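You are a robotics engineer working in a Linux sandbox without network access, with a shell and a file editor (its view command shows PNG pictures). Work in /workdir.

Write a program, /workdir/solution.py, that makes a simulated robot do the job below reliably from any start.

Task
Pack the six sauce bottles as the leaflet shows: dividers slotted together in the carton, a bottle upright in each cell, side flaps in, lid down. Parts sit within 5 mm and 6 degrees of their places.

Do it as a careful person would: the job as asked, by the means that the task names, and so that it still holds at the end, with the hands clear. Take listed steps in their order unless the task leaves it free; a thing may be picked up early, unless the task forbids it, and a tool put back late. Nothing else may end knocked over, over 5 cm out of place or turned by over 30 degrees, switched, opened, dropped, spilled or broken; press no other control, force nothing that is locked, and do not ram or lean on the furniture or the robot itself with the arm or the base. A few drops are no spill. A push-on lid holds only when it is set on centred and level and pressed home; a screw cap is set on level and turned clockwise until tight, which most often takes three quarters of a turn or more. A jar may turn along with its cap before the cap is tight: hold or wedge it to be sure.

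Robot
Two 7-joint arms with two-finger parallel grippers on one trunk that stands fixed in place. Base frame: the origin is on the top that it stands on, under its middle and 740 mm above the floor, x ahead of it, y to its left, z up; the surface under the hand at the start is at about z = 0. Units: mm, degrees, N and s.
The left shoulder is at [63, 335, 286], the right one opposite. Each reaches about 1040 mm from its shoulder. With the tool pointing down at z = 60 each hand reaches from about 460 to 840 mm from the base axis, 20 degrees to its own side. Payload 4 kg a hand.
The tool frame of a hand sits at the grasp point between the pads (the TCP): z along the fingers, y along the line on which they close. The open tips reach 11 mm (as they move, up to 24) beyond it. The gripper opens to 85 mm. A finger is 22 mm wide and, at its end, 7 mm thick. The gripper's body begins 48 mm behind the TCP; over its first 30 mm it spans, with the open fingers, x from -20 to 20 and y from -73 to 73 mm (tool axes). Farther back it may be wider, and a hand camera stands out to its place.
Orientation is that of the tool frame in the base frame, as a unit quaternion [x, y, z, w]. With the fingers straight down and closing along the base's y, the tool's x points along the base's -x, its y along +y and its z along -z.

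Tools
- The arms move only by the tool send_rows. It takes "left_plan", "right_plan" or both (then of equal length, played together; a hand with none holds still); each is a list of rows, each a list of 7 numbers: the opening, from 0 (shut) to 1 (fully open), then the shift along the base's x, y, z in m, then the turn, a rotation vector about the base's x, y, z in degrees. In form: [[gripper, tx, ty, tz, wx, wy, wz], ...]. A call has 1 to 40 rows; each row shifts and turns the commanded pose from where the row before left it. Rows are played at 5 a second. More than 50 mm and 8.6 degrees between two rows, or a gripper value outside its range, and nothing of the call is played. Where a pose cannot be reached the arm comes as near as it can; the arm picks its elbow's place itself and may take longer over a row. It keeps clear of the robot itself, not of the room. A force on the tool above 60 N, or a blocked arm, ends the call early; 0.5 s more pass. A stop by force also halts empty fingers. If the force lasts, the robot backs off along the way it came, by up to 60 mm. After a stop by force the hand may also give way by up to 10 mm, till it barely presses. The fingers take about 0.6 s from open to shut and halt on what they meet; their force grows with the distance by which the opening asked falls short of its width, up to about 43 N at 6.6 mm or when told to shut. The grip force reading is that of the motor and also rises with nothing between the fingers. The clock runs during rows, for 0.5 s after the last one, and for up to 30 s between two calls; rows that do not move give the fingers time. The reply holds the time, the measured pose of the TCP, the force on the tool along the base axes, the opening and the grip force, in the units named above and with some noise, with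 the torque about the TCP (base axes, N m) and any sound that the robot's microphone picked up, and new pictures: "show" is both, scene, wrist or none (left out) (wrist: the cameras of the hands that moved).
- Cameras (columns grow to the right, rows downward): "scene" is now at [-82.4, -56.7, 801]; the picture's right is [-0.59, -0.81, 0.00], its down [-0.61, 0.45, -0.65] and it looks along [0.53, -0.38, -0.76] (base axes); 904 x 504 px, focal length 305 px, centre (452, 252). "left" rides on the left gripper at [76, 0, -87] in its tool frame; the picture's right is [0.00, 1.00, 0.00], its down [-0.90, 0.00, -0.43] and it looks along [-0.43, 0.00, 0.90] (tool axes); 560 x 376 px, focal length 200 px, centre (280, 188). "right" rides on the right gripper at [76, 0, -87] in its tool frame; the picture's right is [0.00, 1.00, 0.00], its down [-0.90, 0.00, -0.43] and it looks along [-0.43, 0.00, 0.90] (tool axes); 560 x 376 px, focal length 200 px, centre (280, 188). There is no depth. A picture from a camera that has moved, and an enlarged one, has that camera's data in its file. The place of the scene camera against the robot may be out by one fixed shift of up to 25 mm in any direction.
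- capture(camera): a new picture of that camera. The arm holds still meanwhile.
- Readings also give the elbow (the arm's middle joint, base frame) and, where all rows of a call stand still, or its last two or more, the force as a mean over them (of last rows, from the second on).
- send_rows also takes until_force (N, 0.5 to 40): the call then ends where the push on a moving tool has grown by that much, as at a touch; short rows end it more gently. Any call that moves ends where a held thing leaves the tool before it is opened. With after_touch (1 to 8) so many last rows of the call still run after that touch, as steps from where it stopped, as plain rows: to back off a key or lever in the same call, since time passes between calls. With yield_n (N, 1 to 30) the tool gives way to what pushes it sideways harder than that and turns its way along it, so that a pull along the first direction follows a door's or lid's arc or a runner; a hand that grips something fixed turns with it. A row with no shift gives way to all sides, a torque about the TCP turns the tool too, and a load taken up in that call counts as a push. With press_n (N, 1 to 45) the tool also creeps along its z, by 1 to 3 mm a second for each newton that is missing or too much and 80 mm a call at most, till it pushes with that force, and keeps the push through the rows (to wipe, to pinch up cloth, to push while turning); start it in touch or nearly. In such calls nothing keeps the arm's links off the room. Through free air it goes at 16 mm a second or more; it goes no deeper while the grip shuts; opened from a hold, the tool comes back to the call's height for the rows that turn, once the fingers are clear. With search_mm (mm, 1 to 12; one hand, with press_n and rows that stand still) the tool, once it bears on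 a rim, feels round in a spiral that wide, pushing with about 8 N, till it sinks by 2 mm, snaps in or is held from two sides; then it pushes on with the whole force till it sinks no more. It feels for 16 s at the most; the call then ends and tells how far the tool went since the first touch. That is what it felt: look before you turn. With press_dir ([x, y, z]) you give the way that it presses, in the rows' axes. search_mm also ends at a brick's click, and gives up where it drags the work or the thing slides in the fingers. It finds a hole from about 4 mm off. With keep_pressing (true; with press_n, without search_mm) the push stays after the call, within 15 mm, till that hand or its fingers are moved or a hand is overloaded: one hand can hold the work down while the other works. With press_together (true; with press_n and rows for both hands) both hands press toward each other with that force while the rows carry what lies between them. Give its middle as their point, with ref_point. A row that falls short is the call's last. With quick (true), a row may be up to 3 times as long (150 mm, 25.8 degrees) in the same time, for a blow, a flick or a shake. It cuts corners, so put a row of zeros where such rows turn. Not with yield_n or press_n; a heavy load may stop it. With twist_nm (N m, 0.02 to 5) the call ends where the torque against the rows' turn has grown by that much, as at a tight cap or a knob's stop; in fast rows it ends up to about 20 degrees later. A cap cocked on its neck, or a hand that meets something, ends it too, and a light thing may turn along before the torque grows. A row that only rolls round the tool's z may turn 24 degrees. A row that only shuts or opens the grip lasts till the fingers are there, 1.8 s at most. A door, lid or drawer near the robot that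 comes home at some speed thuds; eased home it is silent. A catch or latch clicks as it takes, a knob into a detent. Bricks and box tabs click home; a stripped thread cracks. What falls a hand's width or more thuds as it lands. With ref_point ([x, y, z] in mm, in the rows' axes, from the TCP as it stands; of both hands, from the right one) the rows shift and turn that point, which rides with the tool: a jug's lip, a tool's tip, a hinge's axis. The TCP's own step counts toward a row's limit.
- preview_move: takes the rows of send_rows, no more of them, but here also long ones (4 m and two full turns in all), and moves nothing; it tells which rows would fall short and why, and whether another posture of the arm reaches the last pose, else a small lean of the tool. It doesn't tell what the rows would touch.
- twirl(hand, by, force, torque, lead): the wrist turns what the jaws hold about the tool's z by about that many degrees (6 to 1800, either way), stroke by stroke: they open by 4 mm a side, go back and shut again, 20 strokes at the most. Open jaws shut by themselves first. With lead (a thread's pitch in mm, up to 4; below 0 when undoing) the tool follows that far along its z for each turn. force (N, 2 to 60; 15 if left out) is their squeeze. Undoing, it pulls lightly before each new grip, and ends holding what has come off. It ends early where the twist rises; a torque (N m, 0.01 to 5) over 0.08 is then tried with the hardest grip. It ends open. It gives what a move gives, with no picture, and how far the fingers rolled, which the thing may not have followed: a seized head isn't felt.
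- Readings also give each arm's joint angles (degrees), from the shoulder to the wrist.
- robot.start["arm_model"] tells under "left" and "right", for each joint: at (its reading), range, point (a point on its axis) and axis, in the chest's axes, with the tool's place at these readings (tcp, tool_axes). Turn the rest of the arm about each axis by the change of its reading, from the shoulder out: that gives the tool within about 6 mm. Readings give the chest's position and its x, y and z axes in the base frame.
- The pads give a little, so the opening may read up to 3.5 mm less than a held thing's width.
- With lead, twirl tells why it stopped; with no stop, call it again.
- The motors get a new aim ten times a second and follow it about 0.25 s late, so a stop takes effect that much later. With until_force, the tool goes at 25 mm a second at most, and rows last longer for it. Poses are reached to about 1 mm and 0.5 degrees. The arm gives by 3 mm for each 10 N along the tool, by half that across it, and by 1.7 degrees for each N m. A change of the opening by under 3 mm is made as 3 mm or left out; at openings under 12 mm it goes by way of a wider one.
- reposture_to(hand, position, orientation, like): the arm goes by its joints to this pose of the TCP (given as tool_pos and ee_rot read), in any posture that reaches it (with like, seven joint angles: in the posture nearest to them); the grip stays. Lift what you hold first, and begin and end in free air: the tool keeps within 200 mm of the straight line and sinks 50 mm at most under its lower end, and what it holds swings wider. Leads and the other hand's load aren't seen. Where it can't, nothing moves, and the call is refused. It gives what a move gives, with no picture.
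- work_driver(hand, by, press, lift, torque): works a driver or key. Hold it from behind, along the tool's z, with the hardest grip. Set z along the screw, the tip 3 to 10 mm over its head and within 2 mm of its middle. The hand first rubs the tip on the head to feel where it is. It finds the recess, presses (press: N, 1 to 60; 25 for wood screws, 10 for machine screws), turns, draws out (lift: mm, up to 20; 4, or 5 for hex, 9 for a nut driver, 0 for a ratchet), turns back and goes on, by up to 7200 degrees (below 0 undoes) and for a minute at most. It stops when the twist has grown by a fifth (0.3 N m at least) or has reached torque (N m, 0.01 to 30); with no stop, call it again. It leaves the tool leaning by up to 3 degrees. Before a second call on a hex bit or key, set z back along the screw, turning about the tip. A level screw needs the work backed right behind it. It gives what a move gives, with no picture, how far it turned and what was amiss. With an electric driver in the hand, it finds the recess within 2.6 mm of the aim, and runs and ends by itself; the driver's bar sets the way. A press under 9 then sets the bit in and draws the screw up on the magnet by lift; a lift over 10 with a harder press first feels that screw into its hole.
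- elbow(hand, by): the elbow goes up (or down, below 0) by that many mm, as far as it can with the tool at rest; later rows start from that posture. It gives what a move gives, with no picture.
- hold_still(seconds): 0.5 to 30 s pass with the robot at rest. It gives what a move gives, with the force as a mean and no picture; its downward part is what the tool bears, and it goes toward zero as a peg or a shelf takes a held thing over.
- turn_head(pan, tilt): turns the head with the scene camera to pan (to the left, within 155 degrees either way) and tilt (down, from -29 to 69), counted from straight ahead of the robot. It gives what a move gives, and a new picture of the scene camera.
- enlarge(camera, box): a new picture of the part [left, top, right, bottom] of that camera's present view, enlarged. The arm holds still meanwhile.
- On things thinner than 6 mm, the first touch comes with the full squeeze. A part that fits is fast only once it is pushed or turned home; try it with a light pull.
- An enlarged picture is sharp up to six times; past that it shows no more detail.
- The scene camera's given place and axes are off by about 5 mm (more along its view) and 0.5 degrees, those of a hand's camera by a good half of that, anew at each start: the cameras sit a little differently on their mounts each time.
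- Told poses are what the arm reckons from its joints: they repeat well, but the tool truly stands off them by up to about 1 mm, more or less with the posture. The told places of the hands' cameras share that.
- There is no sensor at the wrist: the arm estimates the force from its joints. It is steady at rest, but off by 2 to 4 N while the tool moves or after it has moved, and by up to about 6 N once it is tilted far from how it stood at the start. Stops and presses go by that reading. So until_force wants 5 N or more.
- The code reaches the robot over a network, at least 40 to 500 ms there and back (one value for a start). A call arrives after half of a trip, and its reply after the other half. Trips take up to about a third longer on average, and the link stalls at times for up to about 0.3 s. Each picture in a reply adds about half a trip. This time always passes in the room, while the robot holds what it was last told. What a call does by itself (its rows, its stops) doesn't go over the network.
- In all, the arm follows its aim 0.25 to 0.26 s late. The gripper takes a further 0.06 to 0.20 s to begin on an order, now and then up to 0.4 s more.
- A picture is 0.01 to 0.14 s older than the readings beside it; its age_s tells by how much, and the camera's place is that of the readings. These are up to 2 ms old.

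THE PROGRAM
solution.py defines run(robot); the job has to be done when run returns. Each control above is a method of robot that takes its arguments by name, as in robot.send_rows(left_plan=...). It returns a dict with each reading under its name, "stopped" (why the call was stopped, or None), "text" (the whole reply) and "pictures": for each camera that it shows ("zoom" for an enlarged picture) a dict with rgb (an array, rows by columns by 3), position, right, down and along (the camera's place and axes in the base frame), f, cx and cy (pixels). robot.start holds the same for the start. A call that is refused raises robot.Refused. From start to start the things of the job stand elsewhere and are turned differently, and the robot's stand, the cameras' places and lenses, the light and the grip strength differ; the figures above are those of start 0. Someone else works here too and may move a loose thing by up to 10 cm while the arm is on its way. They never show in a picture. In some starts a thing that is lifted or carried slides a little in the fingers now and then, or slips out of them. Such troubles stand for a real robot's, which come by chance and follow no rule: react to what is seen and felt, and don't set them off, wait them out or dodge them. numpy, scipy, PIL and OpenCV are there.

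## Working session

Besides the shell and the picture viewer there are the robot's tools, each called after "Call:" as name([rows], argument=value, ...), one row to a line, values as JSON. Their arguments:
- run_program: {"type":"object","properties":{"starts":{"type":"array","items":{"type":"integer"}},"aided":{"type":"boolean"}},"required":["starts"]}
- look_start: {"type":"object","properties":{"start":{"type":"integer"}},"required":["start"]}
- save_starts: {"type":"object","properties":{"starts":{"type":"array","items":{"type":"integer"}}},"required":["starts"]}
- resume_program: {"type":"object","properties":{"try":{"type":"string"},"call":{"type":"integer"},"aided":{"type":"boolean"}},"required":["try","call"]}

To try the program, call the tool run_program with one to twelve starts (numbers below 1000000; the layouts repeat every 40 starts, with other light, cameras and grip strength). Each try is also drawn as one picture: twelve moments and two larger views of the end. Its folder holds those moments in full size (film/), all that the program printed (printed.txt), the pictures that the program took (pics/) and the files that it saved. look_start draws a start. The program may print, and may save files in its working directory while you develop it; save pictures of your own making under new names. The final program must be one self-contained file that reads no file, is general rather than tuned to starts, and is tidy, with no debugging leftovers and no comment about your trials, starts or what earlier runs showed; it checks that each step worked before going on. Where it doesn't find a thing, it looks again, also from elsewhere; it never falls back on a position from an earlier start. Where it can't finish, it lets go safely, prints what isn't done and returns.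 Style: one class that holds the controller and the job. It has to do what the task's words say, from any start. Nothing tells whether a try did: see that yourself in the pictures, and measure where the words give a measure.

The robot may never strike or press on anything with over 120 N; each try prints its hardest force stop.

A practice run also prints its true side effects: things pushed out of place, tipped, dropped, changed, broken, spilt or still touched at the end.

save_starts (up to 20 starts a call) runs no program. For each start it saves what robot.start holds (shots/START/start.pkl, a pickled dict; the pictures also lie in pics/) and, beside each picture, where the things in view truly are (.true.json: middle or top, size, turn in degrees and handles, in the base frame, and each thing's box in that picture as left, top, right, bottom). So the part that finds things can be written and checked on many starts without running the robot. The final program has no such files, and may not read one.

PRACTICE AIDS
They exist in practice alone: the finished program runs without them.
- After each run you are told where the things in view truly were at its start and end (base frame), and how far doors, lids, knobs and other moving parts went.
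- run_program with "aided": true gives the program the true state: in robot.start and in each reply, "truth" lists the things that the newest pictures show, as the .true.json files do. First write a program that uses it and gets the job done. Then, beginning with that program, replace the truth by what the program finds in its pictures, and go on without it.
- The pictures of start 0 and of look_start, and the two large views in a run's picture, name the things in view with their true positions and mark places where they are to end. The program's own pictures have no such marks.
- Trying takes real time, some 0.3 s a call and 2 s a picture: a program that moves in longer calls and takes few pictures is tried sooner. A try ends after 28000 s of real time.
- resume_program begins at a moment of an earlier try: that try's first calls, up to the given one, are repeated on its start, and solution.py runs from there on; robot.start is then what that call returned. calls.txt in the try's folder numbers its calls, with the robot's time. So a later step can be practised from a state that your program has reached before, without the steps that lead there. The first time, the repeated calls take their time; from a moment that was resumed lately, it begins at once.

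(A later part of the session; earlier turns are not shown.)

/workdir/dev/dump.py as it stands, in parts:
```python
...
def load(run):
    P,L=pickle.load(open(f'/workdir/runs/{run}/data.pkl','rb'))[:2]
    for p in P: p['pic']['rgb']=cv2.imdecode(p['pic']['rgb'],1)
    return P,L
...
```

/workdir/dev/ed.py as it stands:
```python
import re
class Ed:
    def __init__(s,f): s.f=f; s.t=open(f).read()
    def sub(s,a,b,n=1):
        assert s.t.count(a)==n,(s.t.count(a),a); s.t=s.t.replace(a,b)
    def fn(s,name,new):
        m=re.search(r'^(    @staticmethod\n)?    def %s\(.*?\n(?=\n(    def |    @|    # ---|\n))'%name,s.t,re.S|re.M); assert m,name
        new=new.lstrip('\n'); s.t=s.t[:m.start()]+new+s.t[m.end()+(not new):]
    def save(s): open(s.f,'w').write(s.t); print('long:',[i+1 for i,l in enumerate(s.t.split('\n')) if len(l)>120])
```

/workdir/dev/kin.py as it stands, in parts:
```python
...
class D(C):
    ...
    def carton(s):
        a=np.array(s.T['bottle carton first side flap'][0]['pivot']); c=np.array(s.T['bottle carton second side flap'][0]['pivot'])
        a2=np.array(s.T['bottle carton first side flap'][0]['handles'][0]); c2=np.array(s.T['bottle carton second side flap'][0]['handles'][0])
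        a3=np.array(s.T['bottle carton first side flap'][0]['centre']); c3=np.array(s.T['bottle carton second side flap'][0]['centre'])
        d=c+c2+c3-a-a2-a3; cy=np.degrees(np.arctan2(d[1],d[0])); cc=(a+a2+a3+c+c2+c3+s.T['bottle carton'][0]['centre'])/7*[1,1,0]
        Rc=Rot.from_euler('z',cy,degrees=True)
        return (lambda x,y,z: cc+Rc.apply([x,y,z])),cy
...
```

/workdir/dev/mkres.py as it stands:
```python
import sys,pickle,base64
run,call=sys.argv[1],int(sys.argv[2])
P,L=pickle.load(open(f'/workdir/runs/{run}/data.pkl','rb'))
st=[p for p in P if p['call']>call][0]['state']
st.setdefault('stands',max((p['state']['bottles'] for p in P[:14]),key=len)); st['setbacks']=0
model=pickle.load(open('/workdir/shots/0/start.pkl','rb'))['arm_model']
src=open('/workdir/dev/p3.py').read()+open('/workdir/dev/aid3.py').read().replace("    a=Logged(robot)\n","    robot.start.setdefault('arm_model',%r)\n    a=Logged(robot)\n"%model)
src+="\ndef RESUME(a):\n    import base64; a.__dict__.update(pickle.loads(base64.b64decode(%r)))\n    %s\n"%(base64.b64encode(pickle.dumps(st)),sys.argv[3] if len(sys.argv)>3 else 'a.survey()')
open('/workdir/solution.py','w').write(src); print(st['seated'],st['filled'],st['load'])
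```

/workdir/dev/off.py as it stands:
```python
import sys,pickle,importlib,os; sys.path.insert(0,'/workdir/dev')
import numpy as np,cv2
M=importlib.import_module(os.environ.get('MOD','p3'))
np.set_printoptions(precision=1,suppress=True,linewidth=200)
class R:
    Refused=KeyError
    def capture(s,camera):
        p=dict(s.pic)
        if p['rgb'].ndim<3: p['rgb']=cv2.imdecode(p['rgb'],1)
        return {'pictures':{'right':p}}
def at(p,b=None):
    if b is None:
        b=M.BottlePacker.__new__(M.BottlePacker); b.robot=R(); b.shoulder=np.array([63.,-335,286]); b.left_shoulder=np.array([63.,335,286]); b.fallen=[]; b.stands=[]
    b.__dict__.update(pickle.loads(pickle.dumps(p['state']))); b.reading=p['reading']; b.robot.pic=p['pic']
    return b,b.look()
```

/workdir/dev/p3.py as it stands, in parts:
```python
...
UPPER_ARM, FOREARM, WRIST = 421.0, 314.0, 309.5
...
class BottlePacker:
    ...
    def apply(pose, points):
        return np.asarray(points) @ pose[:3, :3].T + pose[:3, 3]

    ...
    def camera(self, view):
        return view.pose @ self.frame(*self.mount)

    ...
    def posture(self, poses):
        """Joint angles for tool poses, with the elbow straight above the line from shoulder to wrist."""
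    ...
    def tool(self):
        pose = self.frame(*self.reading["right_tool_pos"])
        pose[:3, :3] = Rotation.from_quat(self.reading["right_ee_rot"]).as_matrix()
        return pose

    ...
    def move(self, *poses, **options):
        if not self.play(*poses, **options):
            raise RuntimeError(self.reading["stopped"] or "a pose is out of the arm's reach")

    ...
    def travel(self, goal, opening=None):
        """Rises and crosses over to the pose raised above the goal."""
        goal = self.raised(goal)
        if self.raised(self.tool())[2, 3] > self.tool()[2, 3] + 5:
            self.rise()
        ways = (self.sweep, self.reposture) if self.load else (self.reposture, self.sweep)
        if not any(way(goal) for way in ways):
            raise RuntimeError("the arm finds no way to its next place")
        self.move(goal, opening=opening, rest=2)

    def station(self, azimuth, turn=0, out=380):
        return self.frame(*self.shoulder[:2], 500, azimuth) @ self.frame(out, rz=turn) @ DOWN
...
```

Call:
run_program(starts=[206,218,212,202,215,219,230,237], aided=true)

```text
start 206: the program ran to its end; ended at 5553 s after 2365 calls; force stops 0; side effects: sauce was dropped, not set down; sauce was dropped, not set down; picture: runs/038_start206/film.png
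truly, at the start (base frame, mm): bottle carton middle [388.0, -383.0, 57.0], turned -100.0 degrees; long divider middle [430.0, -637.0, 50.0], turned 149.0 degrees; short divider middle [453.0, -599.0, 50.0], turned 149.0 degrees; short divider middle [476.0, -560.0, 50.0], turned 149.0 degrees; sauce bottle middle [438.0, -219.0, 52.0], turned 153.0 degrees; sauce bottle middle [170.0, -269.0, 52.0], turned 145.0 degrees; sauce bottle middle [520.0, -301.0, 52.0], turned 138.0 degrees; sauce bottle middle [345.0, -174.0, 52.0], turned -17.0 degrees; sauce bottle middle [291.0, -578.0, 52.0], turned -110.0 degrees; sauce bottle middle [277.0, -73.0, 52.0], turned -73.0 degrees; bottle carton lid middle [467.0, -397.0, 169.0], turned to 112.0 degrees (shut 0.0, open 170.0); bottle carton second side flap middle [371.0, -479.0, 132.0], turned to 118.0 degrees (shut 0.0, open 170.0); bottle carton first side flap middle [405.0, -287.0, 132.0], turned to 118.0 degrees (shut 0.0, open 170.0); divider rest middle [453.0, -599.0, 12.0], turned 59.0 degrees; orange t-shirt middle [340.0, 186.0, 28.0], its own corners (two of the hem, then the upper outer ends) [[403.0, 168.0, 2.0], [374.0, 255.0, 2.0], [344.0, 282.0, 1.0], [384.0, 104.0, 1.0]], the middle of its top edge [240.0, 207.0, 2.0], 20% lying open
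truly, at the end (base frame, mm): bottle carton middle [396.0, -386.0, 57.0], turned -100.0 degrees; long divider middle [395.0, -386.0, 45.0], turned -100.0 degrees; short divider middle [401.0, -357.0, 45.0], turned 171.0 degrees; short divider middle [390.0, -415.0, 45.0], turned -26.0 degrees; sauce bottle middle [370.0, -378.0, 55.0], turned 60.0 degrees; sauce bottle middle [312.0, -122.0, 52.0], turned 125.0 degrees; sauce bottle middle [435.0, -335.0, 55.0], turned -82.0 degrees; sauce bottle middle [376.0, -325.0, 55.0], turned 1.0 degrees; sauce bottle middle [358.0, -439.0, 55.0], turned -18.0 degrees; sauce bottle middle [428.0, -392.0, 56.0], turned 128.0 degrees; bottle carton lid middle [475.0, -401.0, 169.0], turned to 113.3 degrees (shut 0.0, open 170.0); bottle carton second side flap middle [377.0, -486.0, 130.0], turned to 129.0 degrees (shut 0.0, open 170.0); bottle carton first side flap middle [413.0, -290.0, 132.0], turned to 118.2 degrees (shut 0.0, open 170.0)
truly, parts that move: bottle carton lid turns from 0 (shut) to 170 (open) degrees: 112 at the start, 112 to 113.3 on the way, 113.3 at the end; bottle carton second side flap turns from 0 (shut) to 170 (open) degrees: 118 at the start, 118 to 129.6 on the way, 129 at the end; bottle carton first side flap turns from 0 (shut) to 170 (open) degrees: 118 at the start, 118 to 118.2 on the way, 118.2 at the end
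Setback: a part slipped out of the fingers
Setback: let go
Setback: a bottle does not go down into its cell
Setback: a bottle does not go down into its cell
Setback: let go
Setback: a bottle does not go down into its cell
Setback: a bottle does not go down into its cell
Setback: a bottle does not go down into its cell
Setback: a bottle does not go down into its cell
Setback: a bottle does not go down into its cell
Setback: a bottle does not go down into its cell
Not done: bottle 5, bottle 6, centring the bottles, working the lid's crease, first side flap, second side flap, lid

start 218: the program ran to its end; ended at 2725 s after 980 calls; force stops 0; side effects: sauce broken; picture: runs/038_start218/film.png
truly, at the start (base frame, mm): bottle carton middle [282.0, -130.0, 57.0], turned 73.0 degrees; long divider middle [270.0, -392.0, 50.0], turned -155.0 degrees; short divider middle [251.0, -352.0, 50.0], turned -155.0 degrees; short divider middle [232.0, -311.0, 50.0], turned -155.0 degrees; sauce bottle middle [74.0, 217.0, 52.0], turned -5.0 degrees; sauce bottle middle [339.0, 138.0, 52.0], turned -120.0 degrees; sauce bottle middle [204.0, 286.0, 52.0], turned -53.0 degrees; sauce bottle middle [245.0, 24.0, 52.0], turned -61.0 degrees; sauce bottle middle [135.0, -49.0, 52.0], turned -86.0 degrees; sauce bottle middle [192.0, 143.0, 52.0], turned -35.0 degrees; bottle carton first side flap middle [253.0, -223.0, 132.0], turned to 118.0 degrees (shut 0.0, open 170.0); bottle carton second side flap middle [311.0, -37.0, 132.0], turned to 118.0 degrees (shut 0.0, open 170.0); bottle carton lid middle [206.0, -107.0, 169.0], turned to 112.0 degrees (shut 0.0, open 170.0); divider rest middle [251.0, -352.0, 12.0], turned 115.0 degrees
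truly, at the end (base frame, mm): bottle carton middle [284.0, -132.0, 57.0], turned 73.0 degrees; long divider middle [283.0, -132.0, 45.0], turned 73.0 degrees; short divider middle [275.0, -159.0, 45.0], turned 163.0 degrees; short divider middle [292.0, -105.0, 45.0], turned 163.0 degrees; sauce bottle middle [310.0, -141.0, 55.0], turned 98.0 degrees; sauce bottle middle [328.0, -86.0, 55.0], turned -73.0 degrees; sauce bottle middle [239.0, -179.0, 55.0], turned 94.0 degrees; sauce bottle middle [6249.0, -5212.0, -60745.0], turned -66.0 degrees; sauce bottle middle [255.0, -124.0, 55.0], turned 137.0 degrees; sauce bottle middle [292.0, -196.0, 55.0], turned -71.0 degrees
truly, parts that move: bottle carton first side flap turns from 0 (shut) to 170 (open) degrees: 118 at the start, 118 to 137.9 on the way, 130 at the end; bottle carton second side flap turns from 0 (shut) to 170 (open) degrees: 118 at the start, 118 to 118 on the way, 118 at the end; bottle carton lid turns from 0 (shut) to 170 (open) degrees: 112 at the start, 112 to 123.4 on the way, 118.4 at the end
Setback: let go
Setback: let go
Setback: a bottle is nowhere to be seen
Setback: a bottle is nowhere to be seen
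Setback: a bottle is nowhere to be seen
Setback: a bottle is nowhere to be seen
Setback: a bottle is nowhere to be seen
Setback: a bottle is nowhere to be seen
Setback: a bottle is nowhere to be seen
Not done: bottle 6, centring the bottles, working the lid's crease, first side flap, second side flap, lid

start 212: the program ran to its end; ended at 1311 s after 597 calls; force stops 0; side effects: none; picture: runs/038_start212/film.png
truly, at the start (base frame, mm): bottle carton middle [255.0, -555.0, 57.0], turned 90.0 degrees; long divider middle [295.0, -817.0, 50.0], turned 167.0 degrees; short divider middle [306.0, -773.0, 50.0], turned 167.0 degrees; short divider middle [316.0, -729.0, 50.0], turned 167.0 degrees; sauce bottle middle [345.0, -309.0, 52.0], turned 175.0 degrees; sauce bottle middle [485.0, -436.0, 52.0], turned -124.0 degrees; sauce bottle middle [373.0, -141.0, 52.0], turned 86.0 degrees; sauce bottle middle [47.0, -225.0, 52.0], turned 3.0 degrees; sauce bottle middle [262.0, -299.0, 52.0], turned -15.0 degrees; sauce bottle middle [247.0, -392.0, 52.0], turned 155.0 degrees; bottle carton lid middle [175.0, -555.0, 169.0], turned to 112.0 degrees (shut 0.0, open 170.0); bottle carton first side flap middle [254.0, -653.0, 132.0], turned to 118.0 degrees (shut 0.0, open 170.0); bottle carton second side flap middle [255.0, -458.0, 132.0], turned to 118.0 degrees (shut 0.0, open 170.0); leaflet middle [-16.0, -663.0, 133.0], turned 91.0 degrees; divider rest middle [306.0, -773.0, 12.0], turned 77.0 degrees; orange t-shirt middle [290.0, 136.0, 28.0], its own corners (two of the hem, then the upper outer ends) [[353.0, 118.0, 2.0], [324.0, 205.0, 2.0], [294.0, 232.0, 1.0], [334.0, 54.0, 1.0]], the middle of its top edge [190.0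, 157.0, 2.0], 20% lying open
truly, at the end (base frame, mm): bottle carton middle [259.0, -555.0, 57.0], turned 89.0 degrees; sauce bottle middle [289.0, -614.0, 55.0], turned 50.0 degrees; sauce bottle middle [231.0, -498.0, 55.0], turned 115.0 degrees; sauce bottle middle [229.0, -612.0, 55.0], turned -125.0 degrees; bottle carton lid middle [259.0, -555.0, 116.0], turned to 0.0 degrees (shut 0.0, open 170.0)
truly, parts that move: bottle carton lid turns from 0 (shut) to 170 (open) degrees: 112 at the start, -0 to 134.6 on the way, 0 at the end; bottle carton first side flap turns from 0 (shut) to 170 (open) degrees: 118 at the start, -0 to 118.6 on the way, 0.5 at the end; bottle carton second side flap turns from 0 (shut) to 170 (open) degrees: 118 at the start, 0.5 to 129.2 on the way, 0.5 at the end
Setback: let go
Setback: a part slipped out of the fingers
Setback: a part slipped out of the fingers
Setback: let go
The bottles are packed, the side flaps are in and the lid is down.

start 202: the program ran to its end; ended at 1513 s after 631 calls; force stops 0; side effects: none; picture: runs/038_start202/film.png
truly, at the start (base frame, mm): bottle carton middle [309.0, -532.0, 57.0], turned 79.0 degrees; long divider middle [227.0, -778.0, 50.0], turned 172.0 degrees; short divider middle [234.0, -733.0, 50.0], turned 172.0 degrees; short divider middle [240.0, -688.0, 50.0], turned 172.0 degrees; sauce bottle middle [428.0, -362.0, 52.0], turned -29.0 degrees; sauce bottle middle [358.0, -175.0, 52.0], turned 59.0 degrees; sauce bottle middle [494.0, -270.0, 52.0], turned -58.0 degrees; sauce bottle middle [159.0, -273.0, 52.0], turned 34.0 degrees; sauce bottle middle [329.0, -347.0, 52.0], turned -178.0 degrees; sauce bottle middle [240.0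, -266.0, 52.0], turned 149.0 degrees; leaflet middle [22.0, -629.0, 133.0], turned 92.0 degrees; bottle carton lid middle [230.0, -516.0, 169.0], turned to 112.0 degrees (shut 0.0, open 170.0); bottle carton first side flap middle [290.0, -627.0, 132.0], turned to 118.0 degrees (shut 0.0, open 170.0); divider rest middle [234.0, -733.0, 12.0], turned 82.0 degrees; orange t-shirt middle [290.0, 136.0, 28.0], its own corners (two of the hem, then the upper outer ends) [[353.0, 118.0, 2.0], [324.0, 205.0, 2.0], [294.0, 232.0, 1.0], [334.0, 54.0, 1.0]], the middle of its top edge [190.0, 157.0, 2.0], 20% lying open; bottle carton second side flap middle [328.0, -436.0, 132.0], turned to 118.0 degrees (shut 0.0, open 170.0)
truly, at the end (base frame, mm): bottle carton middle [312.0, -533.0, 57.0], turned 78.0 degrees; sauce bottle middle [271.0, -582.0, 55.0], turned -127.0 degrees; sauce bottle middle [339.0, -541.0, 55.0], turned 16.0 degrees; sauce bottle middle [295.0, -471.0, 55.0], turned -26.0 degrees; sauce bottle middle [352.0, -481.0, 55.0], turned 108.0 degrees; sauce bottle middle [326.0, -596.0, 55.0], turned 77.0 degrees; bottle carton lid middle [312.0, -533.0, 116.0], turned to 0.0 degrees (shut 0.0, open 170.0)
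truly, parts that move: bottle carton lid turns from 0 (shut) to 170 (open) degrees: 112 at the start, -0 to 135.3 on the way, 0 at the end; bottle carton first side flap turns from 0 (shut) to 170 (open) degrees: 118 at the start, -0 to 118.7 on the way, 0.5 at the end; bottle carton second side flap turns from 0 (shut) to 170 (open) degrees: 118 at the start, 0 to 130.4 on the way, 0.5 at the end
Setback: let go
Setback: let go
The bottles are packed, the side flaps are in and the lid is down.

start 215: the program ran to its end; ended at 2020 s after 798 calls; force stops 0; side effects: none; picture: runs/038_start215/film.png
truly, at the start (base frame, mm): bottle carton middle [446.0, -320.0, 57.0], turned 55.0 degrees; long divider middle [660.0, -426.0, 50.0], turned -149.0 degrees; short divider middle [636.0, -387.0, 50.0], turned -149.0 degrees; short divider middle [613.0, -348.0, 50.0], turned -149.0 degrees; sauce bottle middle [211.0, -265.0, 52.0], turned -109.0 degrees; sauce bottle middle [410.0, -108.0, 52.0], turned -178.0 degrees; sauce bottle middle [206.0, 123.0, 52.0], turned 94.0 degrees; sauce bottle middle [301.0, 31.0, 52.0], turned 140.0 degrees; sauce bottle middle [158.0, 4.0, 52.0], turned -118.0 degrees; sauce bottle middle [162.0, -137.0, 52.0], turned 103.0 degrees; bottle carton first side flap middle [391.0, -400.0, 132.0], turned to 118.0 degrees (shut 0.0, open 170.0); leaflet middle [406.0, -632.0, 133.0], turned 144.0 degrees; bottle carton second side flap middle [502.0, -240.0, 132.0], turned to 118.0 degrees (shut 0.0, open 170.0); bottle carton lid middle [380.0, -274.0, 169.0], turned to 112.0 degrees (shut 0.0, open 170.0); divider rest middle [636.0, -387.0, 12.0], turned 121.0 degrees
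truly, at the end (base frame, mm): bottle carton middle [435.0, -335.0, 57.0], turned 57.0 degrees; long divider middle [436.0, -335.0, 45.0], turned -123.0 degrees; short divider middle [420.0, -359.0, 45.0], turned 148.0 degrees; short divider middle [452.0, -311.0, 45.0], turned 146.0 degrees; sauce bottle middle [409.0, -319.0, 55.0], turned -137.0 degrees; sauce bottle middle [459.0, -351.0, 55.0], turned 134.0 degrees; sauce bottle middle [491.0, -304.0, 55.0], turned 167.0 degrees; bottle carton first side flap middle [400.0, -389.0, 112.0], turned to 0.5 degrees (shut 0.0, open 170.0); bottle carton lid middle [435.0, -335.0, 116.0], turned to 0.0 degrees (shut 0.0, open 170.0); bottle carton second side flap middle [471.0, -281.0, 112.0], turned to 0.5 degrees (shut 0.0, open 170.0)
truly, parts that move: bottle carton first side flap turns from 0 (shut) to 170 (open) degrees: 118 at the start, 0.5 to 166.9 on the way, 0.5 at the end; bottle carton second side flap turns from 0 (shut) to 170 (open) degrees: 118 at the start, 0.5 to 161.9 on the way, 0.5 at the end; bottle carton lid turns from 0 (shut) to 170 (open) degrees: 112 at the start, -0 to 134.7 on the way, 0 at the end
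Setback: let go
Setback: let go
Setback: stopped in row 9 (right hand): the arm was blocked (upper arm on something outside); the commanded pose is now the measured one
Setback: the hand has no room to set the part in
Setback: stopped in row 11 (right hand): the arm was blocked (upper arm on something outside); the commanded pose is now the measured one
Setback: the hand has no room to set the part in
Setback: a fallen bottle is not where it was
The bottles are packed, the side flaps are in and the lid is down.

start 219: the program ran to its end; ended at 1743 s after 644 calls; force stops 0; side effects: none; picture: runs/038_start219/film.png
truly, at the start (base frame, mm): bottle carton middle [205.0, -195.0, 57.0], turned -72.0 degrees; long divider middle [254.0, -454.0, 50.0], turned -153.0 degrees; short divider middle [233.0, -414.0, 50.0], turned -153.0 degrees; short divider middle [213.0, -374.0, 50.0], turned -153.0 degrees; sauce bottle middle [274.0, 67.0, 52.0], turned 124.0 degrees; sauce bottle middle [409.0, 5.0, 52.0], turned 150.0 degrees; sauce bottle middle [80.0, 182.0, 52.0], turned -112.0 degrees; sauce bottle middle [286.0, 168.0, 52.0], turned 111.0 degrees; sauce bottle middle [372.0, -186.0, 52.0], turned -10.0 degrees; sauce bottle middle [158.0, 37.0, 52.0], turned -120.0 degrees; bottle carton second side flap middle [235.0, -288.0, 132.0], turned to 118.0 degrees (shut 0.0, open 170.0); bottle carton lid middle [281.0, -171.0, 169.0], turned to 112.0 degrees (shut 0.0, open 170.0); divider rest middle [233.0, -414.0, 12.0], turned 117.0 degrees; bottle carton first side flap middle [176.0, -103.0, 132.0], turned to 118.0 degrees (shut 0.0, open 170.0)
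truly, at the end (base frame, mm): bottle carton middle [201.0, -162.0, 57.0], turned -71.0 degrees; long divider middle [202.0, -161.0, 45.0], turned -71.0 degrees; short divider middle [192.0, -134.0, 45.0], turned -161.0 degrees; sauce bottle middle [174.0, -170.0, 55.0], turned -142.0 degrees; sauce bottle middle [193.0, -226.0, 55.0], turned -73.0 degrees; sauce bottle middle [248.0, -206.0, 55.0], turned -66.0 degrees; sauce bottle middle [231.0, -153.0, 55.0], turned 129.0 degrees
truly, parts that move: bottle carton second side flap turns from 0 (shut) to 170 (open) degrees: 118 at the start, 0.5 to 147.7 on the way, 0.5 at the end; bottle carton lid turns from 0 (shut) to 170 (open) degrees: 112 at the start, -0 to 135.4 on the way, 0 at the end; bottle carton first side flap turns from 0 (shut) to 170 (open) degrees: 118 at the start, 0 to 118.6 on the way, 0.5 at the end
Setback: let go
Setback: let go
The bottles are packed, the side flaps are in and the lid is down.

start 230: the program ran to its end; ended at 1204 s after 538 calls; force stops 0; side effects: none; picture: runs/038_start230/film.png
truly, at the start (base frame, mm): bottle carton middle [361.0, -477.0, 57.0], turned -89.0 degrees; long divider middle [349.0, -766.0, 50.0], turned -169.0 degrees; short divider middle [341.0, -722.0, 50.0], turned -169.0 degrees; short divider middle [332.0, -678.0, 50.0], turned -169.0 degrees; sauce bottle middle [539.0, -410.0, 52.0], turned -155.0 degrees; sauce bottle middle [430.0, -244.0, 52.0], turned -164.0 degrees; sauce bottle middle [502.0, -522.0, 52.0], turned -83.0 degrees; sauce bottle middle [532.0, -256.0, 52.0], turned 75.0 degrees; sauce bottle middle [462.0, -336.0, 52.0], turned 99.0 degrees; sauce bottle middle [175.0, -432.0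, 52.0], turned 136.0 degrees; leaflet middle [46.0, -707.0, 133.0], turned 83.0 degrees; bottle carton second side flap middle [362.0, -575.0, 132.0], turned to 118.0 degrees (shut 0.0, open 170.0); bottle carton lid middle [441.0, -476.0, 169.0], turned to 112.0 degrees (shut 0.0, open 170.0); divider rest middle [341.0, -722.0, 12.0], turned 101.0 degrees; orange t-shirt middle [340.0, 86.0, 28.0], its own corners (two of the hem, then the upper outer ends) [[403.0, 68.0, 2.0], [374.0, 155.0, 2.0], [344.0, 182.0, 1.0], [384.0, 4.0, 1.0]], the middle of its top edge [240.0, 107.0, 2.0], 20% lying open; bottle carton first side flap middle [360.0, -380.0, 132.0], turned to 118.0 degrees (shut 0.0, open 170.0)
truly, at the end (base frame, mm): bottle carton middle [359.0, -478.0, 57.0], turned -90.0 degrees; sauce bottle middle [389.0, -423.0, 55.0], turned -14.0 degrees; sauce bottle middle [389.0, -537.0, 55.0], turned 90.0 degrees; sauce bottle middle [332.0, -420.0, 55.0], turned 169.0 degrees; sauce bottle middle [330.0, -477.0, 55.0], turned 60.0 degrees; sauce bottle middle [330.0, -535.0, 55.0], turned 10.0 degrees; bottle carton lid middle [359.0, -478.0, 116.0], turned to 0.0 degrees (shut 0.0, open 170.0); bottle carton first side flap middle [359.0, -413.0, 112.0], turned to 0.5 degrees (shut 0.0, open 170.0)
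truly, parts that move: bottle carton second side flap turns from 0 (shut) to 170 (open) degrees: 118 at the start, 0.2 to 118.7 on the way, 0.5 at the end; bottle carton lid turns from 0 (shut) to 170 (open) degrees: 112 at the start, -0 to 135.2 on the way, 0 at the end; bottle carton first side flap turns from 0 (shut) to 170 (open) degrees: 118 at the start, 0.5 to 118.6 on the way, 0.5 at the end
Setback: let go
Setback: let go
The bottles are packed, the side flaps are in and the lid is down.

start 237: the program ran to its end; ended at 1231 s after 545 calls; force stops 0; side effects: none; picture: runs/038_start237/film.png
truly, at the start (base frame, mm): bottle carton middle [348.0, -581.0, 57.0], turned -178.0 degrees; long divider middle [374.0, -786.0, 50.0], turned -159.0 degrees; short divider middle [358.0, -744.0, 50.0], turned -159.0 degrees; short divider middle [343.0, -702.0, 50.0], turned -159.0 degrees; sauce bottle middle [500.0, -535.0, 52.0], turned -93.0 degrees; sauce bottle middle [300.0, -330.0, 52.0], turned 56.0 degrees; sauce bottle middle [154.0, -237.0, 52.0], turned 54.0 degrees; sauce bottle middle [194.0, -71.0, 52.0], turned -69.0 degrees; sauce bottle middle [462.0, -388.0, 52.0], turned -74.0 degrees; sauce bottle middle [365.0, -145.0, 52.0], turned -55.0 degrees; bottle carton lid middle [350.0, -661.0, 169.0], turned to 112.0 degrees (shut 0.0, open 170.0); bottle carton second side flap middle [250.0, -584.0, 132.0], turned to 118.0 degrees (shut 0.0, open 170.0); leaflet middle [74.0, -638.0, 133.0], turned 97.0 degrees; divider rest middle [358.0, -744.0, 12.0], turned 111.0 degrees; bottle carton first side flap middle [445.0, -578.0, 132.0], turned to 118.0 degrees (shut 0.0, open 170.0); orange t-shirt middle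 [290.0, 136.0, 28.0], its own corners (two of the hem, then the upper outer ends) [[353.0, 118.0, 2.0], [324.0, 205.0, 2.0], [294.0, 232.0, 1.0], [334.0, 54.0, 1.0]], the middle of its top edge [190.0, 157.0, 2.0], 20% lying open
truly, at the end (base frame, mm): bottle carton middle [366.0, -541.0, 57.0], turned -179.0 degrees; sauce bottle middle [425.0, -569.0, 55.0], turned 27.0 degrees; sauce bottle middle [423.0, -510.0, 55.0], turned 27.0 degrees; sauce bottle middle [309.0, -570.0, 55.0], turned -109.0 degrees; sauce bottle middle [308.0, -514.0, 55.0], turned -54.0 degrees; bottle carton lid middle [366.0, -541.0, 116.0], turned to 0.0 degrees (shut 0.0, open 170.0)
truly, parts that move: bottle carton lid turns from 0 (shut) to 170 (open) degrees: 112 at the start, -0 to 134.8 on the way, 0 at the end; bottle carton second side flap turns from 0 (shut) to 170 (open) degrees: 118 at the start, 0.5 to 119 on the way, 0.5 at the end; bottle carton first side flap turns from 0 (shut) to 170 (open) degrees: 118 at the start, 0 to 118.9 on the way, 0.5 at the end
Setback: let go
Setback: a part slipped out of the fingers
Setback: let go
The bottles are packed, the side flaps are in and the lid is down.
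```

```bash
cd /workdir; cp dev/p3.py solution.py; echo == 206; grep -E "OFFSETS|STRAIGHT|RESCUE|DROP|TROUBLE|feel" runs/038_start206/log.txt | cut -c1-130 | awk '!/feel 8[0-9]/' | head -30; echo == 218; grep -E "OFFSETS|STRAIGHT|RESCUE|DROP|TROUBLE|set down|!!|SURVEY" runs/038_start218/log.txt | cut -c1-160 | head -24; echo == 215;  grep -E "OFFSETS|STRAIGHT|RESCUE|DROP|TROUBLE|set down|!!|PUT" runs/038_start215/log.txt | cut -c1-200
```

```text
== 206
83 p22 183.7 feel 36.5 [ 0.7 -0.2] inhand [-0.3 -0.2 -0.5] tilt 0
113 p29 229.7 feel 37.0 [ 0.2 -0.6] inhand [ 0.4 -0.8  0.1] tilt 1
127 p33 257.7 OFFSETS [1, 0] [0.0, 0.0]
137 p35 278.9 TROUBLE a part slipped out of the fingers
174 p48 370.5 OFFSETS [0, 0] [0.0, 0.0]
206 p55 428.6 DROP [ 374.6 -473.1  358.8]
207 p55 430.1 TROUBLE let go
298 p86 675.6 OFFSETS 1.6(1.6) [21, -19] [-19.0, 21.0]
307 p87 697.8 STRAIGHTEN 1 21 True
317 p88 713.8 STRAIGHTEN 2 -19 True
328 p92 739.3 OFFSETS 1.6(1.8) [21, -1] [0.0, 20.0]
337 p93 761.9 STRAIGHTEN 1 21 True
348 p97 786.9 OFFSETS 1.4(1.8) [0, -2] [-1.0, 0.0]
365 p101 819.4 feel 108.0 [-0.6  0.1] inhand [-1.  -0.2 -0. ] tilt 0
373 p103 828.5 feel 108.5 [-0.4 -0.7] inhand [-0.5 -0.2 -0.5] tilt 1
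375 p103 830.8 feel 108.3 [-0.5  0.4] inhand [-0.3 -1.1 -0.3] tilt 1
377 p103 833.2 feel 108.1 [-0.   0.1] inhand [-0.1 -0.4 -0.1] tilt 1
379 p103 835.6 feel 108.6 [0.3 0.1] inhand [ 0.3 -0.2 -0.6] tilt 1
381 p103 838.1 feel 108.5 [ 0.6 -0.4] inhand [ 0.2 -0.8 -0.5] tilt 2
389 p105 847.1 feel 112.2 [-0.2  0.7] inhand [-0.3 -0.7 -4.2] tilt 1
391 p105 849.3 feel 112.6 [ 0.  -0.5] inhand [-0.2 -0.4 -3.6] tilt 2
393 p105 851.8 feel 112.2 [-0.8  0.1] inhand [ 0.3 -0.6 -4.2] tilt 2
395 p105 854.2 feel 112.6 [ 0.6 -0.2] inhand [ 0.9 -0.4 -3.6] tilt 3
397 p105 856.7 feel 112.5 [-0.3  0.4] inhand [ 1.2 -0.2 -3.5] tilt 3
405 p107 865.4 feel 110.3 [-0.4  0.7] inhand [-0.6 -0.7 -2.3] tilt 2
407 p107 867.7 feel 110.3 [ 0.3 -0.1] inhand [-0.4  0.  -2.3] tilt 2
409 p107 870.1 feel 110.1 [-0.3 -0.4] inhand [ 0.5 -0.4 -2.1] tilt 3
411 p107 872.6 feel 110.4 [0.7 0.8] inhand [ 0.6 -0.6 -1.4] tilt 3
413 p107 875.0 feel 110.3 [-0.2 -0.6] inhand [ 0.2 -0.1 -1.3] tilt 3
421 p108 893.1 TROUBLE a bottle does not go down into its cell
== 218
30 p8 72.8 SURVEY cerr [ 0.2 -0.4 -0.1] bottles [[245, 25], [192, 142], [337, 137], [135, -47], [74, 215], [202, 283]] 0  []
124 p33 267.0 OFFSETS [1, 0] [0.0, 0.0]
156 p40 333.1 DROP [ 337.3 -215.4  359.3]
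156 p40 333.1 set down [ 337.3 -215.4  359.3] [  0.   0. -10.] inhand [-0.3  0.6  0.2] tilt 0
157 p40 333.1 !! send_rows  crash, thud  [337.3, -215.4, 359.3] [38.8, -2.4, 15.8, 99.1, 0.7, 82.9, 19.9]
157 p40 334.9 TROUBLE let go
238 p67 564.6 SURVEY cerr [ 0.3 -0.5 -0.1] bottles [[193, 141], [340, 137], [205, 285], [75, 216]] 1  []
248 p71 604.1 OFFSETS 0.5(0.6) [1, -1] [0.0, 0.0]
320 p88 739.8 DROP [ 204.7 -218.1  358.1]
320 p88 739.8 set down [ 204.7 -218.1  358.1] [-4.1 -2.1 -8.9] inhand [ 0.6 -0.3  0. ] tilt 0
321 p88 739.8 !! send_rows  thud, thud  [204.8, -218.1, 357.7] [29.9, 2.7, -3.4, 100.9, -2.5, 103.8, -5.8]
321 p88 741.9 TROUBLE let go
402 p115 971.6 SURVEY cerr [ 0.  -0.4 -0.2] bottles [[90, -231]] 4  []
412 p119 1013.5 OFFSETS 0.7(0.6) 2.0(2.6) 1.1(1.2) 1.0(1.8) [0, 0] [0.0, 0.0]
432 p124 1053.8 TROUBLE a bottle is nowhere to be seen
513 p151 1289.7 SURVEY cerr [-0.3 -0.5 -0.4] bottles [] 5  []
523 p155 1332.4 OFFSETS 0.5(1.5) 1.5(2.3) 0.7(1.2) 0.5(1.7) 1.1(0.3) [1, 0] [0.0, 0.0]
523 p155 1332.4 TROUBLE a bottle is nowhere to be seen
604 p182 1559.5 SURVEY cerr [-0.3 -0.5 -0.4] bottles [] 5  []
614 p186 1600.8 OFFSETS 1.0(1.5) 1.5(2.3) 1.1(1.2) 1.0(1.7) 1.4(0.3) [0, 0] [0.0, 0.0]
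614 p186 1600.8 TROUBLE a bottle is nowhere to be seen
695 p213 1825.6 SURVEY cerr [-0.4 -0.5 -0.4] bottles [] 5  []
705 p217 1867.2 OFFSETS 0.5(1.5) 1.6(2.4) 0.7(1.2) 1.1(1.7) 1.4(0.3) [0, 0] [0.0, 0.0]
705 p217 1867.2 TROUBLE a bottle is nowhere to be seen
== 215
119 p31 266.9 OFFSETS [0, 0] [1.0, 1.0]
151 p38 333.2 DROP [ 429.5 -438.4  360. ]
151 p38 333.2 set down [ 429.5 -438.4  360. ] [-1.7 -0.3 -9.9] inhand [-1.3  0.2  0.4] tilt 0
152 p38 333.2 !! send_rows  thud  [429.4, -438.5, 360.0] [9.2, 17.5, 32.6, 78.8, -4.3, 94.7, 33.4]
152 p38 335.2 TROUBLE let go
189 p51 433.1 OFFSETS 2.5(2.6) [1, 0] [0.0, 1.0]
261 p68 582.5 DROP [ 405.2 -330.2  358.6]
261 p68 582.5 set down [ 405.2 -330.2  358.6] [-4.7  0.3 -8.8] inhand [ 0.2 -0.2 -0.4] tilt 0
262 p68 582.5 !! send_rows  thud  [405.2, -330.2, 358.5] [5.3, 25.1, 10.9, 71.6, -3.9, 111.9, 1.7]
262 p68 584.3 TROUBLE let go
301 p81 689.4 RESCUE [ 403.2 -354.4  116.7] [-4.1 -8.9  2.1] like 1.57 err [-1.2 -0.6  0.3] merit 4.2 rank 18.5 toolz [-2.6  1.9 -9.5] cpu 1
313 p82 733.0 !! send_rows stopped in row 9 (right hand): the arm was blocked (upper arm on somet None  [318.8, 16.7, 135.4] [-18.5, 104.6, -95.6, 91.5, 34.5, 70.8, 77.8]
313 p82 736.7 TROUBLE stopped in row 9 (right hand): the arm was blocked (upper arm on something outside); the commanded pose is now the measured one
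341 p91 788.6 PUT BACK
346 p91 806.5 set down [ 419.2 -351.4  152.7] [-2.6  1.9 -9.5] inhand [10.5  0.2 -2.9] tilt 91
348 p91 810.0 TROUBLE the hand has no room to set the part in
388 p104 923.0 RESCUE [ 416.5 -359.9  125.5] [-6.1 -7.9  0.5] like 1.61 err [-0.5  0.9  0.5] merit 7.8 rank 25.7 toolz [ 1.1  1.7 -9.8] cpu 1
400 p105 967.1 !! send_rows stopped in row 11 (right hand): the arm was blocked (upper arm on some None  [325.5, -2.7, 76.2] [-20.9, 103.8, -84.6, 88.9, 30.1, 69.7, 90.9]
400 p105 971.4 TROUBLE stopped in row 11 (right hand): the arm was blocked (upper arm on something outside); the commanded pose is now the measured one
428 p114 1022.7 PUT BACK
433 p114 1041.9 set down [ 422.9 -353.4  142.5] [ 1.2  1.8 -9.8] inhand [1.2 0.3 0.6] tilt 90
435 p114 1045.8 TROUBLE the hand has no room to set the part in
475 p127 1160.2 RESCUE [ 415.  -352.3  111. ] [-5.8 -7.9 -2.1] like 1.39 err [ 0.   0.3 -0. ] merit 3.1 rank 7.5 toolz [ 2.7  3.6 -8.9] cpu 1
488 p128 1196.2 set down [303.6  14.   36.7] [-1.3  2.2 -9.7] inhand [-0.9 -0.3  0.2] tilt 90
503 p132 1237.0 RESCUE [308.    6.7  23.7] [ 5.1 -8.6  0. ] like 1.36 err [-1.   0.3  0.3] merit 8.2 rank 27.5 toolz [-2.5  4.3 -8.7] cpu 1
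516 p133 1285.2 set down [316.9  -0.   49.1] [-6.7  5.6 -4.9] inhand [ 4.3  0.6 -0.8] tilt 2
529 p137 1321.3 OFFSETS 1.1(0.8) 0.0(1.2) 0.7(1.6) 1.4(0.4) [1, -6] [-5.0, 1.0]
538 p138 1347.3 STRAIGHTEN 2 -6 True
549 p142 1372.6 OFFSETS 0.7(0.8) 0.7(1.3) 0.7(1.6) 1.6(1.4) [1, 0] [0.0, 1.0]
581 p151 1451.7 TROUBLE a fallen bottle is not where it was
620 p164 1562.1 RESCUE [ 641.4 -487.4   23.5] [-7.3  6.8 -0. ] like 1.16 err [-0.4 -1.6 -0.5] merit 7.7 rank 28.0 toolz [ 5.2 -4.8 -7.1] cpu 1
633 p165 1607.6 set down [315.9   0.8  52.4] [-5.4  4.5 -7.1] inhand [-0.4 -0.1 -1.6] tilt 1
646 p169 1635.2 OFFSETS 0.7(0.7) 0.7(1.0) 1.8(1.5) 1.8(0.9) 1.1(0.2) [1, 0] [0.0, 1.0]
676 p178 1705.2 OFFSETS 0.7(1.4) 0.7(1.2) 1.1(1.1) 1.6(1.2) 0.5(0.8) 1.5(1.2) [1, 0] [0.0, 1.0]
742 p184 1889.6 !! send_rows  thud  [473.4, -286.7, 138.0] [4.5, 26.7, -2.0, 106.3, 1.4, 47.5, 48.9]
```

```bash
cd /workdir; grep -E "OFFSETS|STRAIGHT|RESCUE|DROP|TROUBLE|SURVEY|set down" runs/038_start206/log.txt | cut -c1-135 | sed -n 8,52p; grep -B3 "STRAIGHTEN" runs/038_start206/log.txt | grep -v "OFFS\|STRAI\|--" | head -5 | cut -c1-150
```

```text
207 p55 430.1 TROUBLE let go
288 p82 640.4 SURVEY cerr [ 0.7 -0.8 -0. ] bottles [[291, -579], [439, -221], [519, -301]] 1 FALLEN [([191.0, -277.0, 24.0], [0.86, -0.
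298 p86 675.6 OFFSETS 1.6(1.6) [21, -19] [-19.0, 21.0]
307 p87 697.8 STRAIGHTEN 1 21 True
317 p88 713.8 STRAIGHTEN 2 -19 True
328 p92 739.3 OFFSETS 1.6(1.8) [21, -1] [0.0, 20.0]
337 p93 761.9 STRAIGHTEN 1 21 True
348 p97 786.9 OFFSETS 1.4(1.8) [0, -2] [-1.0, 0.0]
419 p108 889.6 set down [279.8 -72.2 114.9] [ -0.4  -0.4 -10. ] inhand [-1.1  0.8 -2.3] tilt 1
421 p108 893.1 TROUBLE a bottle does not go down into its cell
503 p135 1108.7 SURVEY cerr [ 0.2 -0.7 -0.2] bottles [[280, -75], [438, -221], [519, -300]] 1 FALLEN [([191.0, -277.0, 24.0], [0.86, -0
513 p139 1144.8 OFFSETS 1.4(0.8) [0, -27] [-27.0, 0.0]
522 p140 1169.5 STRAIGHTEN 2 -27 True
533 p144 1195.0 OFFSETS 2.1(1.8) [1, -24] [-23.0, 0.0]
542 p145 1219.6 STRAIGHTEN 2 -24 True
553 p149 1245.0 OFFSETS 1.8(2.5) [0, -26] [-25.0, 1.0]
562 p150 1269.5 STRAIGHTEN 2 -26 True
573 p154 1294.9 OFFSETS 2.1(2.7) [1, -7] [-7.0, 0.0]
582 p155 1317.2 STRAIGHTEN 2 -7 True
674 p171 1445.5 set down [ 310.8 -125.5  112.9] [  0.3   0.3 -10. ] inhand [-0.1  0.3  1.6] tilt 1
676 p171 1448.8 TROUBLE a bottle does not go down into its cell
758 p198 1654.3 SURVEY cerr [-0.4 -0.4 -0.7] bottles [[311, -125], [519, -301]] 2 FALLEN [([191.0, -277.0, 24.0], [0.86, -0.51, 0.0])]
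768 p202 1690.0 OFFSETS 2.1(2.2) 1.1(1.3) [0, -25] [-25.0, 0.0]
777 p203 1714.1 STRAIGHTEN 2 -25 True
788 p207 1739.5 OFFSETS 2.1(2.3) 1.1(1.3) [2, -14] [-13.0, 1.0]
797 p208 1762.2 STRAIGHTEN 2 -14 True
808 p212 1787.8 OFFSETS 2.1(2.3) 1.1(1.3) [2, -22] [-21.0, 2.0]
817 p213 1811.9 STRAIGHTEN 2 -22 True
828 p217 1837.3 OFFSETS 2.1(2.6) 1.1(1.8) [2, -25] [-24.0, 2.0]
837 p218 1861.9 STRAIGHTEN 2 -25 True
898 p234 1969.3 RESCUE [ 236.6 -303.    24.6] [ 8.7 -4.8  0.3] like 1.46 err [-1.6  0.  -0.6] merit 6.9 rank 20.3 toolz [-4.1  2.4 -8.8
914 p236 2015.1 set down [ 225.3 -171.3   42.6] [ 0.7 -3.7 -9.2] inhand [-5.4 -0.3  4. ] tilt 90
929 p240 2043.7 RESCUE [ 226.  -166.    23.6] [-1.8  9.8  0. ] like 1.48 err [-0.   0.   0.4] merit 8.1 rank 25.7 toolz [ 0.4 -2.6 -9.7
942 p241 2084.8 set down [ 234.  -410.2   44.5] [-1.6 -9.5 -2.5] inhand [ 0.4 -0.8 -0. ] tilt 2
955 p245 2111.8 OFFSETS 2.1(2.7) 1.1(1.9) 0.7(0.8) 1.6(1.6) [2, -11] [-10.0, 2.0]
961 p246 2125.9 STRAIGHTEN 2 -11 True
972 p250 2159.7 OFFSETS 2.5(2.6) 1.6(1.8) 4.3(4.4) 1.1(1.7) [-1, -17] [-16.0, -1.0]
978 p251 2173.4 STRAIGHTEN 2 -17 True
989 p255 2206.8 OFFSETS 2.5(2.6) 1.4(1.8) 4.3(4.4) 1.1(1.7) [-1, -17] [-16.0, -1.0]
995 p256 2220.2 STRAIGHTEN 2 -17 True
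1006 p260 2253.7 OFFSETS 2.1(2.6) 1.1(1.8) 4.7(4.4) 1.5(1.7) [-1, -17] [-16.0, -1.0]
1012 p261 2267.0 STRAIGHTEN 2 -17 True
1024 p263 2291.0 DROP [ 290.7 -414.4  359.5]
1024 p263 2291.0 set down [ 290.7 -414.4  359.5] [-1.5  0.9 -9.8] inhand [-0.9 -0.1 -7.6] tilt 1
1025 p263 2293.5 TROUBLE let go
279 p79 594.9 search [ 390.5 -386.8  261.9  112.3  118.8  130.4] 0.90 cpu 25
288 p82 640.4 SURVEY cerr [ 0.7 -0.8 -0. ] bottles [[291, -579], [439, -221], [519, -301]] 1 FALLEN [([191.0, -277.0, 24.0], [0.86, -0.51, 0.0])]
494 p132 1058.9 search [ 392.1 -387.5  261.7  112.4  119.   130.2] 0.91 cpu 29
503 p135 1108.7 SURVEY cerr [ 0.2 -0.7 -0.2] bottles [[280, -75], [438, -221], [519, -300]] 1 FALLEN [([191.0, -277.0, 24.0], [0.86, -0.51, 0.0])]
576 p155 1306.2 see_carton change [ 0.2 -0.8  0.  -0.6  1.8 -1.3] err [ 0.  -1.9  0.1 -0.3  2.4 -1. ] 0.93
```

```bash
cd /workdir/dev; cat > crop.py <<'E'
import pickle,numpy as np,cv2,sys
from off import at
P,L=pickle.load(open(f'../runs/{sys.argv[1]}/data.pkl','rb'))
ims=[]
for i in map(int,sys.argv[2:]):
    a,v=at(P[i]); c=np.array([*a.carton[:2],95]); l=a.apply(np.linalg.inv(a.camera(v)),c); u=(l[:2]/l[2]*v.focal+v.centre).astype(int).clip(0,(559,375))
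    im=cv2.imdecode(P[i]['pic']['rgb'],1)[...,::-1]; im=cv2.copyMakeBorder(im,80,80,80,80,0)[u[1]:u[1]+160,u[0]:u[0]+160]
    ims.append(cv2.resize((255*(im/255)**.7).astype('u1'),None,fx=2,fy=2,interpolation=cv2.INTER_CUBIC))
print([(t['centre'],t['tilt']) for t in P[i]['T'].get('sauce bottle',[])])
while len(ims)%4: ims.append(ims[0]*0)
cv2.imwrite('o.png',np.vstack([np.hstack(ims[i:i+4]) for i in range(0,len(ims),4)]))
E
python crop.py 038_start206 84 85 95 96
```

```text
[([438.0, -219.0, 52.0], 0), ([235.0, -303.0, 24.0], 90), ([520.0, -301.0, 52.0], 0), ([370.0, -326.0, 55.0], 0), ([291.0, -578.0, 52.0], 0), ([425.0, -390.0, 56.0], 168)]
```

View /workdir/dev/o.png

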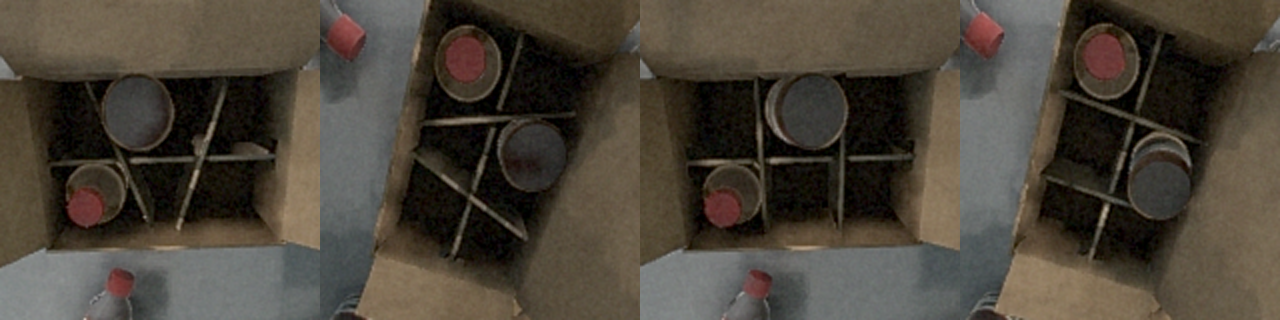

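```bash
cd /workdir/dev; python - <<'E'
import pickle,glob,numpy as np
from off import at
P,L=pickle.load(open('../runs/038_start215/data.pkl','rb'))
a,_=at(P[81])
for i in list(range(307,314))+list(range(395,401)):
    n,k,r=L[i]
    if 'right_tool_pos' in r:
        a.reading=r; print(i,n,len(k.get('right_plan',[])),np.round(r['right_tool_pos']),np.round(r['right_joint angles']),a.posture(a.tool()).round(),r['right_elbow'][2])
for f in sorted(glob.glob('../runs/038_*/data.pkl')+glob.glob('../runs/025_*/data.pkl')):
    P,L=pickle.load(open(f,'rb')); J=np.array([[*r['right_joint angles'],r['right_elbow'][2]] for n,k,r in L[3:] if 'right_elbow' in r])
    print(f[8:20],'j3',np.percentile(abs(J[:,2]),[50,90,99,100]).round(),'elbow',J[:,7].min(),end=' | ')
E
```

```text
307 send_rows 4 [ 412. -346.  128.] [ -10.   31.    0.  104.   -9.   62. -104.] [  -9.   31.  105.   -9.   61. -105.] 645.2
308 send_rows 7 [ 428. -359.  194.] [ -10.   27.    2.   96.   -9.   74. -104.] [ -11.   27.   97.   -9.   74. -105.] 660.1
309 send_rows 5 [ 428. -358.  305.] [ -11.   21.    0.   84.   -8.   92. -107.] [ -11.   21.   84.   -8.   92. -108.] 678.1
310 send_rows 35 [311.  21. 306.] [ -15.   93. -110.   91.   26.   73.   64.] [ 19.  41.  93. -57. 100. 141.] 272.0
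311 send_rows 3 [309.  22. 304.] [ -15.   93. -110.   91.   26.   73.   64.] [ 19.  42.  93. -58. 101. 142.] 269.1
313 send_rows 11 [319.  17. 135.] [-18. 105. -96.  92.  34.  71.  78.] [ 18.  59.  93. -55.  89. 157.] 186.0
395 send_rows 7 [ 416. -363.  208.] [ -14.   11.    2.  116.  -16.   50. -102.] [ -15.   11.  117.  -15.   50. -104.] 699.0
396 send_rows 5 [ 415. -364.  304.] [ -13.    4.    3.  104.  -13.   68. -108.] [ -15.    4.  104.  -13.   68. -109.] 705.0
397 send_rows 36 [318.  -0. 305.] [ -20.   87. -102.   91.   17.   73.   72.] [ 16.  41.  92. -55. 102. 142.] 312.1
398 send_rows 3 [317.  -1. 305.] [ -20.   87. -102.   91.   17.   73.   72.] [ 16.  41.  93. -55. 102. 142.] 314.9
400 send_rows 11 [326.  -3.  76.] [-21. 104. -85.  89.  30.  70.  91.] [ 16.  66.  91. -53.  86. 162.] 190.9
025_start123 j3 [ 2.  7. 41. 41.] elbow 619.0 | 025_start129 j3 [ 3. 26. 40. 49.] elbow 498.0 | 025_start130 j3 [  3.  14.  82. 108.] elbow 613.8 | 025_start136 j3 [ 2. 24. 74. 80.] elbow 524.0 | 025_start137 j3 [ 3. 17. 29. 30.] elbow 627.1 | 025_start138 j3 [ 4. 15. 24. 25.] elbow 559.0 | 025_start139 j3 [ 3. 26. 59. 69.] elbow 583.9 | 025_start140 j3 [  5.  26.  88. 112.] elbow 607.9 | 025_start154 j3 [ 2. 19. 57. 64.] elbow 518.8 | 038_start202 j3 [ 3. 22. 31. 34.] elbow 468.1 | 038_start206 j3 [  3.  26.  97. 100.] elbow 365.2 | 038_start212 j3 [ 4. 16. 60. 71.] elbow 496.1 | 038_start215 j3 [  3.  33.  95. 110.] elbow 186.0 | 038_start218 j3 [ 2. 13. 40. 66.] elbow 565.2 | 038_start219 j3 [ 2. 14. 40. 46.] elbow 593.0 | 038_start230 j3 [ 2. 12. 31. 56.] elbow 464.0 | 038_start237 j3 [ 2. 16. 52. 61.] elbow 567.8 | 
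```

```bash
cd /workdir/dev && python - <<'E'
from ed import Ed
e=Ed('p3.py')
e.sub('''        self.move(goal, opening=opening, rest=2)

    def station''','''        sag = self.shoulder[2] + UPPER_ARM * np.cos(np.radians(self.posture(goal)[1])) - self.reading["right_elbow"][2]
        if sag > 100:
            self.reading = self.robot.elbow(hand="right", by=float(min(sag, 300)))
        self.move(goal, opening=opening, rest=2)

    def station''')
e.sub('"""Rises and crosses over to the pose raised above the goal."""','"""Rises and crosses over to the pose raised above the goal, arriving with the elbow up."""')
e.save()
E
cd .. && python dev/mkres.py 038_start215 310 "a.set_down(); print(a.lines); print([(n,r.get('right_elbow')) for n,k,r in a.log]); a.run=lambda:0"
```

```text
long: []
3 [(0, 29), (-58, -29), (0, -29), (58, -29)] namespace(grasp=array([[  0.25518837,   0.        ,   0.96689136, -13.96995572],
       [  0.        ,  -1.        ,   0.        ,   0.        ],
       [  0.96689136,   0.        ,  -0.25518837,  43.81422512],
       [  0.        ,   0.        ,   0.        ,   1.        ]]), boxes=[(array([[ 1.,  0.,  0.,  0.],
       [ 0.,  1.,  0.,  0.],
       [ 0.,  0.,  1., 35.],
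       [ 0.,  0.,  0.,  1.]]), (22, 22, 35)), (array([[ 1.,  0.,  0.,  0.],
       [ 0.,  1.,  0.,  0.],
       [ 0.,  0.,  1., 87.],
       [ 0.,  0.,  0.,  1.]]), (12, 12, 17))], width=47.0, way=[array([[-4.99067009e-01, -8.26215381e-01, -2.61343194e-01,
         4.27504573e+02],
       [-8.65707515e-01,  4.61959380e-01,  1.92727863e-01,
        -3.58032077e+02],
       [-3.85047851e-02,  3.22430885e-01, -9.45809550e-01,
         1.94212051e+02],
       [ 0.00000000e+00,  0.00000000e+00,  0.00000000e+00,
         1.00000000e+00]]), array([[-4.99067009e-01, -8.26215381e-01, -2.61343194e-01,
         4.23584425e+02],
       [-8.65707515e-01,  4.61959380e-01,  1.92727863e-01,
        -3.55141159e+02],
       [-3.85047851e-02,  3.22430885e-01, -9.45809550e-01,
         1.70024908e+02],
       [ 0.00000000e+00,  0.00000000e+00,  0.00000000e+00,
         1.00000000e+00]])], pick=array([[-4.99297431e-01, -8.25569101e-01, -2.62940554e-01,
         4.11700000e+02],
       [-8.65744433e-01,  4.63297535e-01,  1.89319758e-01,
        -3.46500000e+02],
       [-3.44768312e-02,  3.22166190e-01, -9.46055122e-01,
         1.28000000e+02],
       [ 0.00000000e+00,  0.00000000e+00,  0.00000000e+00,
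         1.00000000e+00]]))
```

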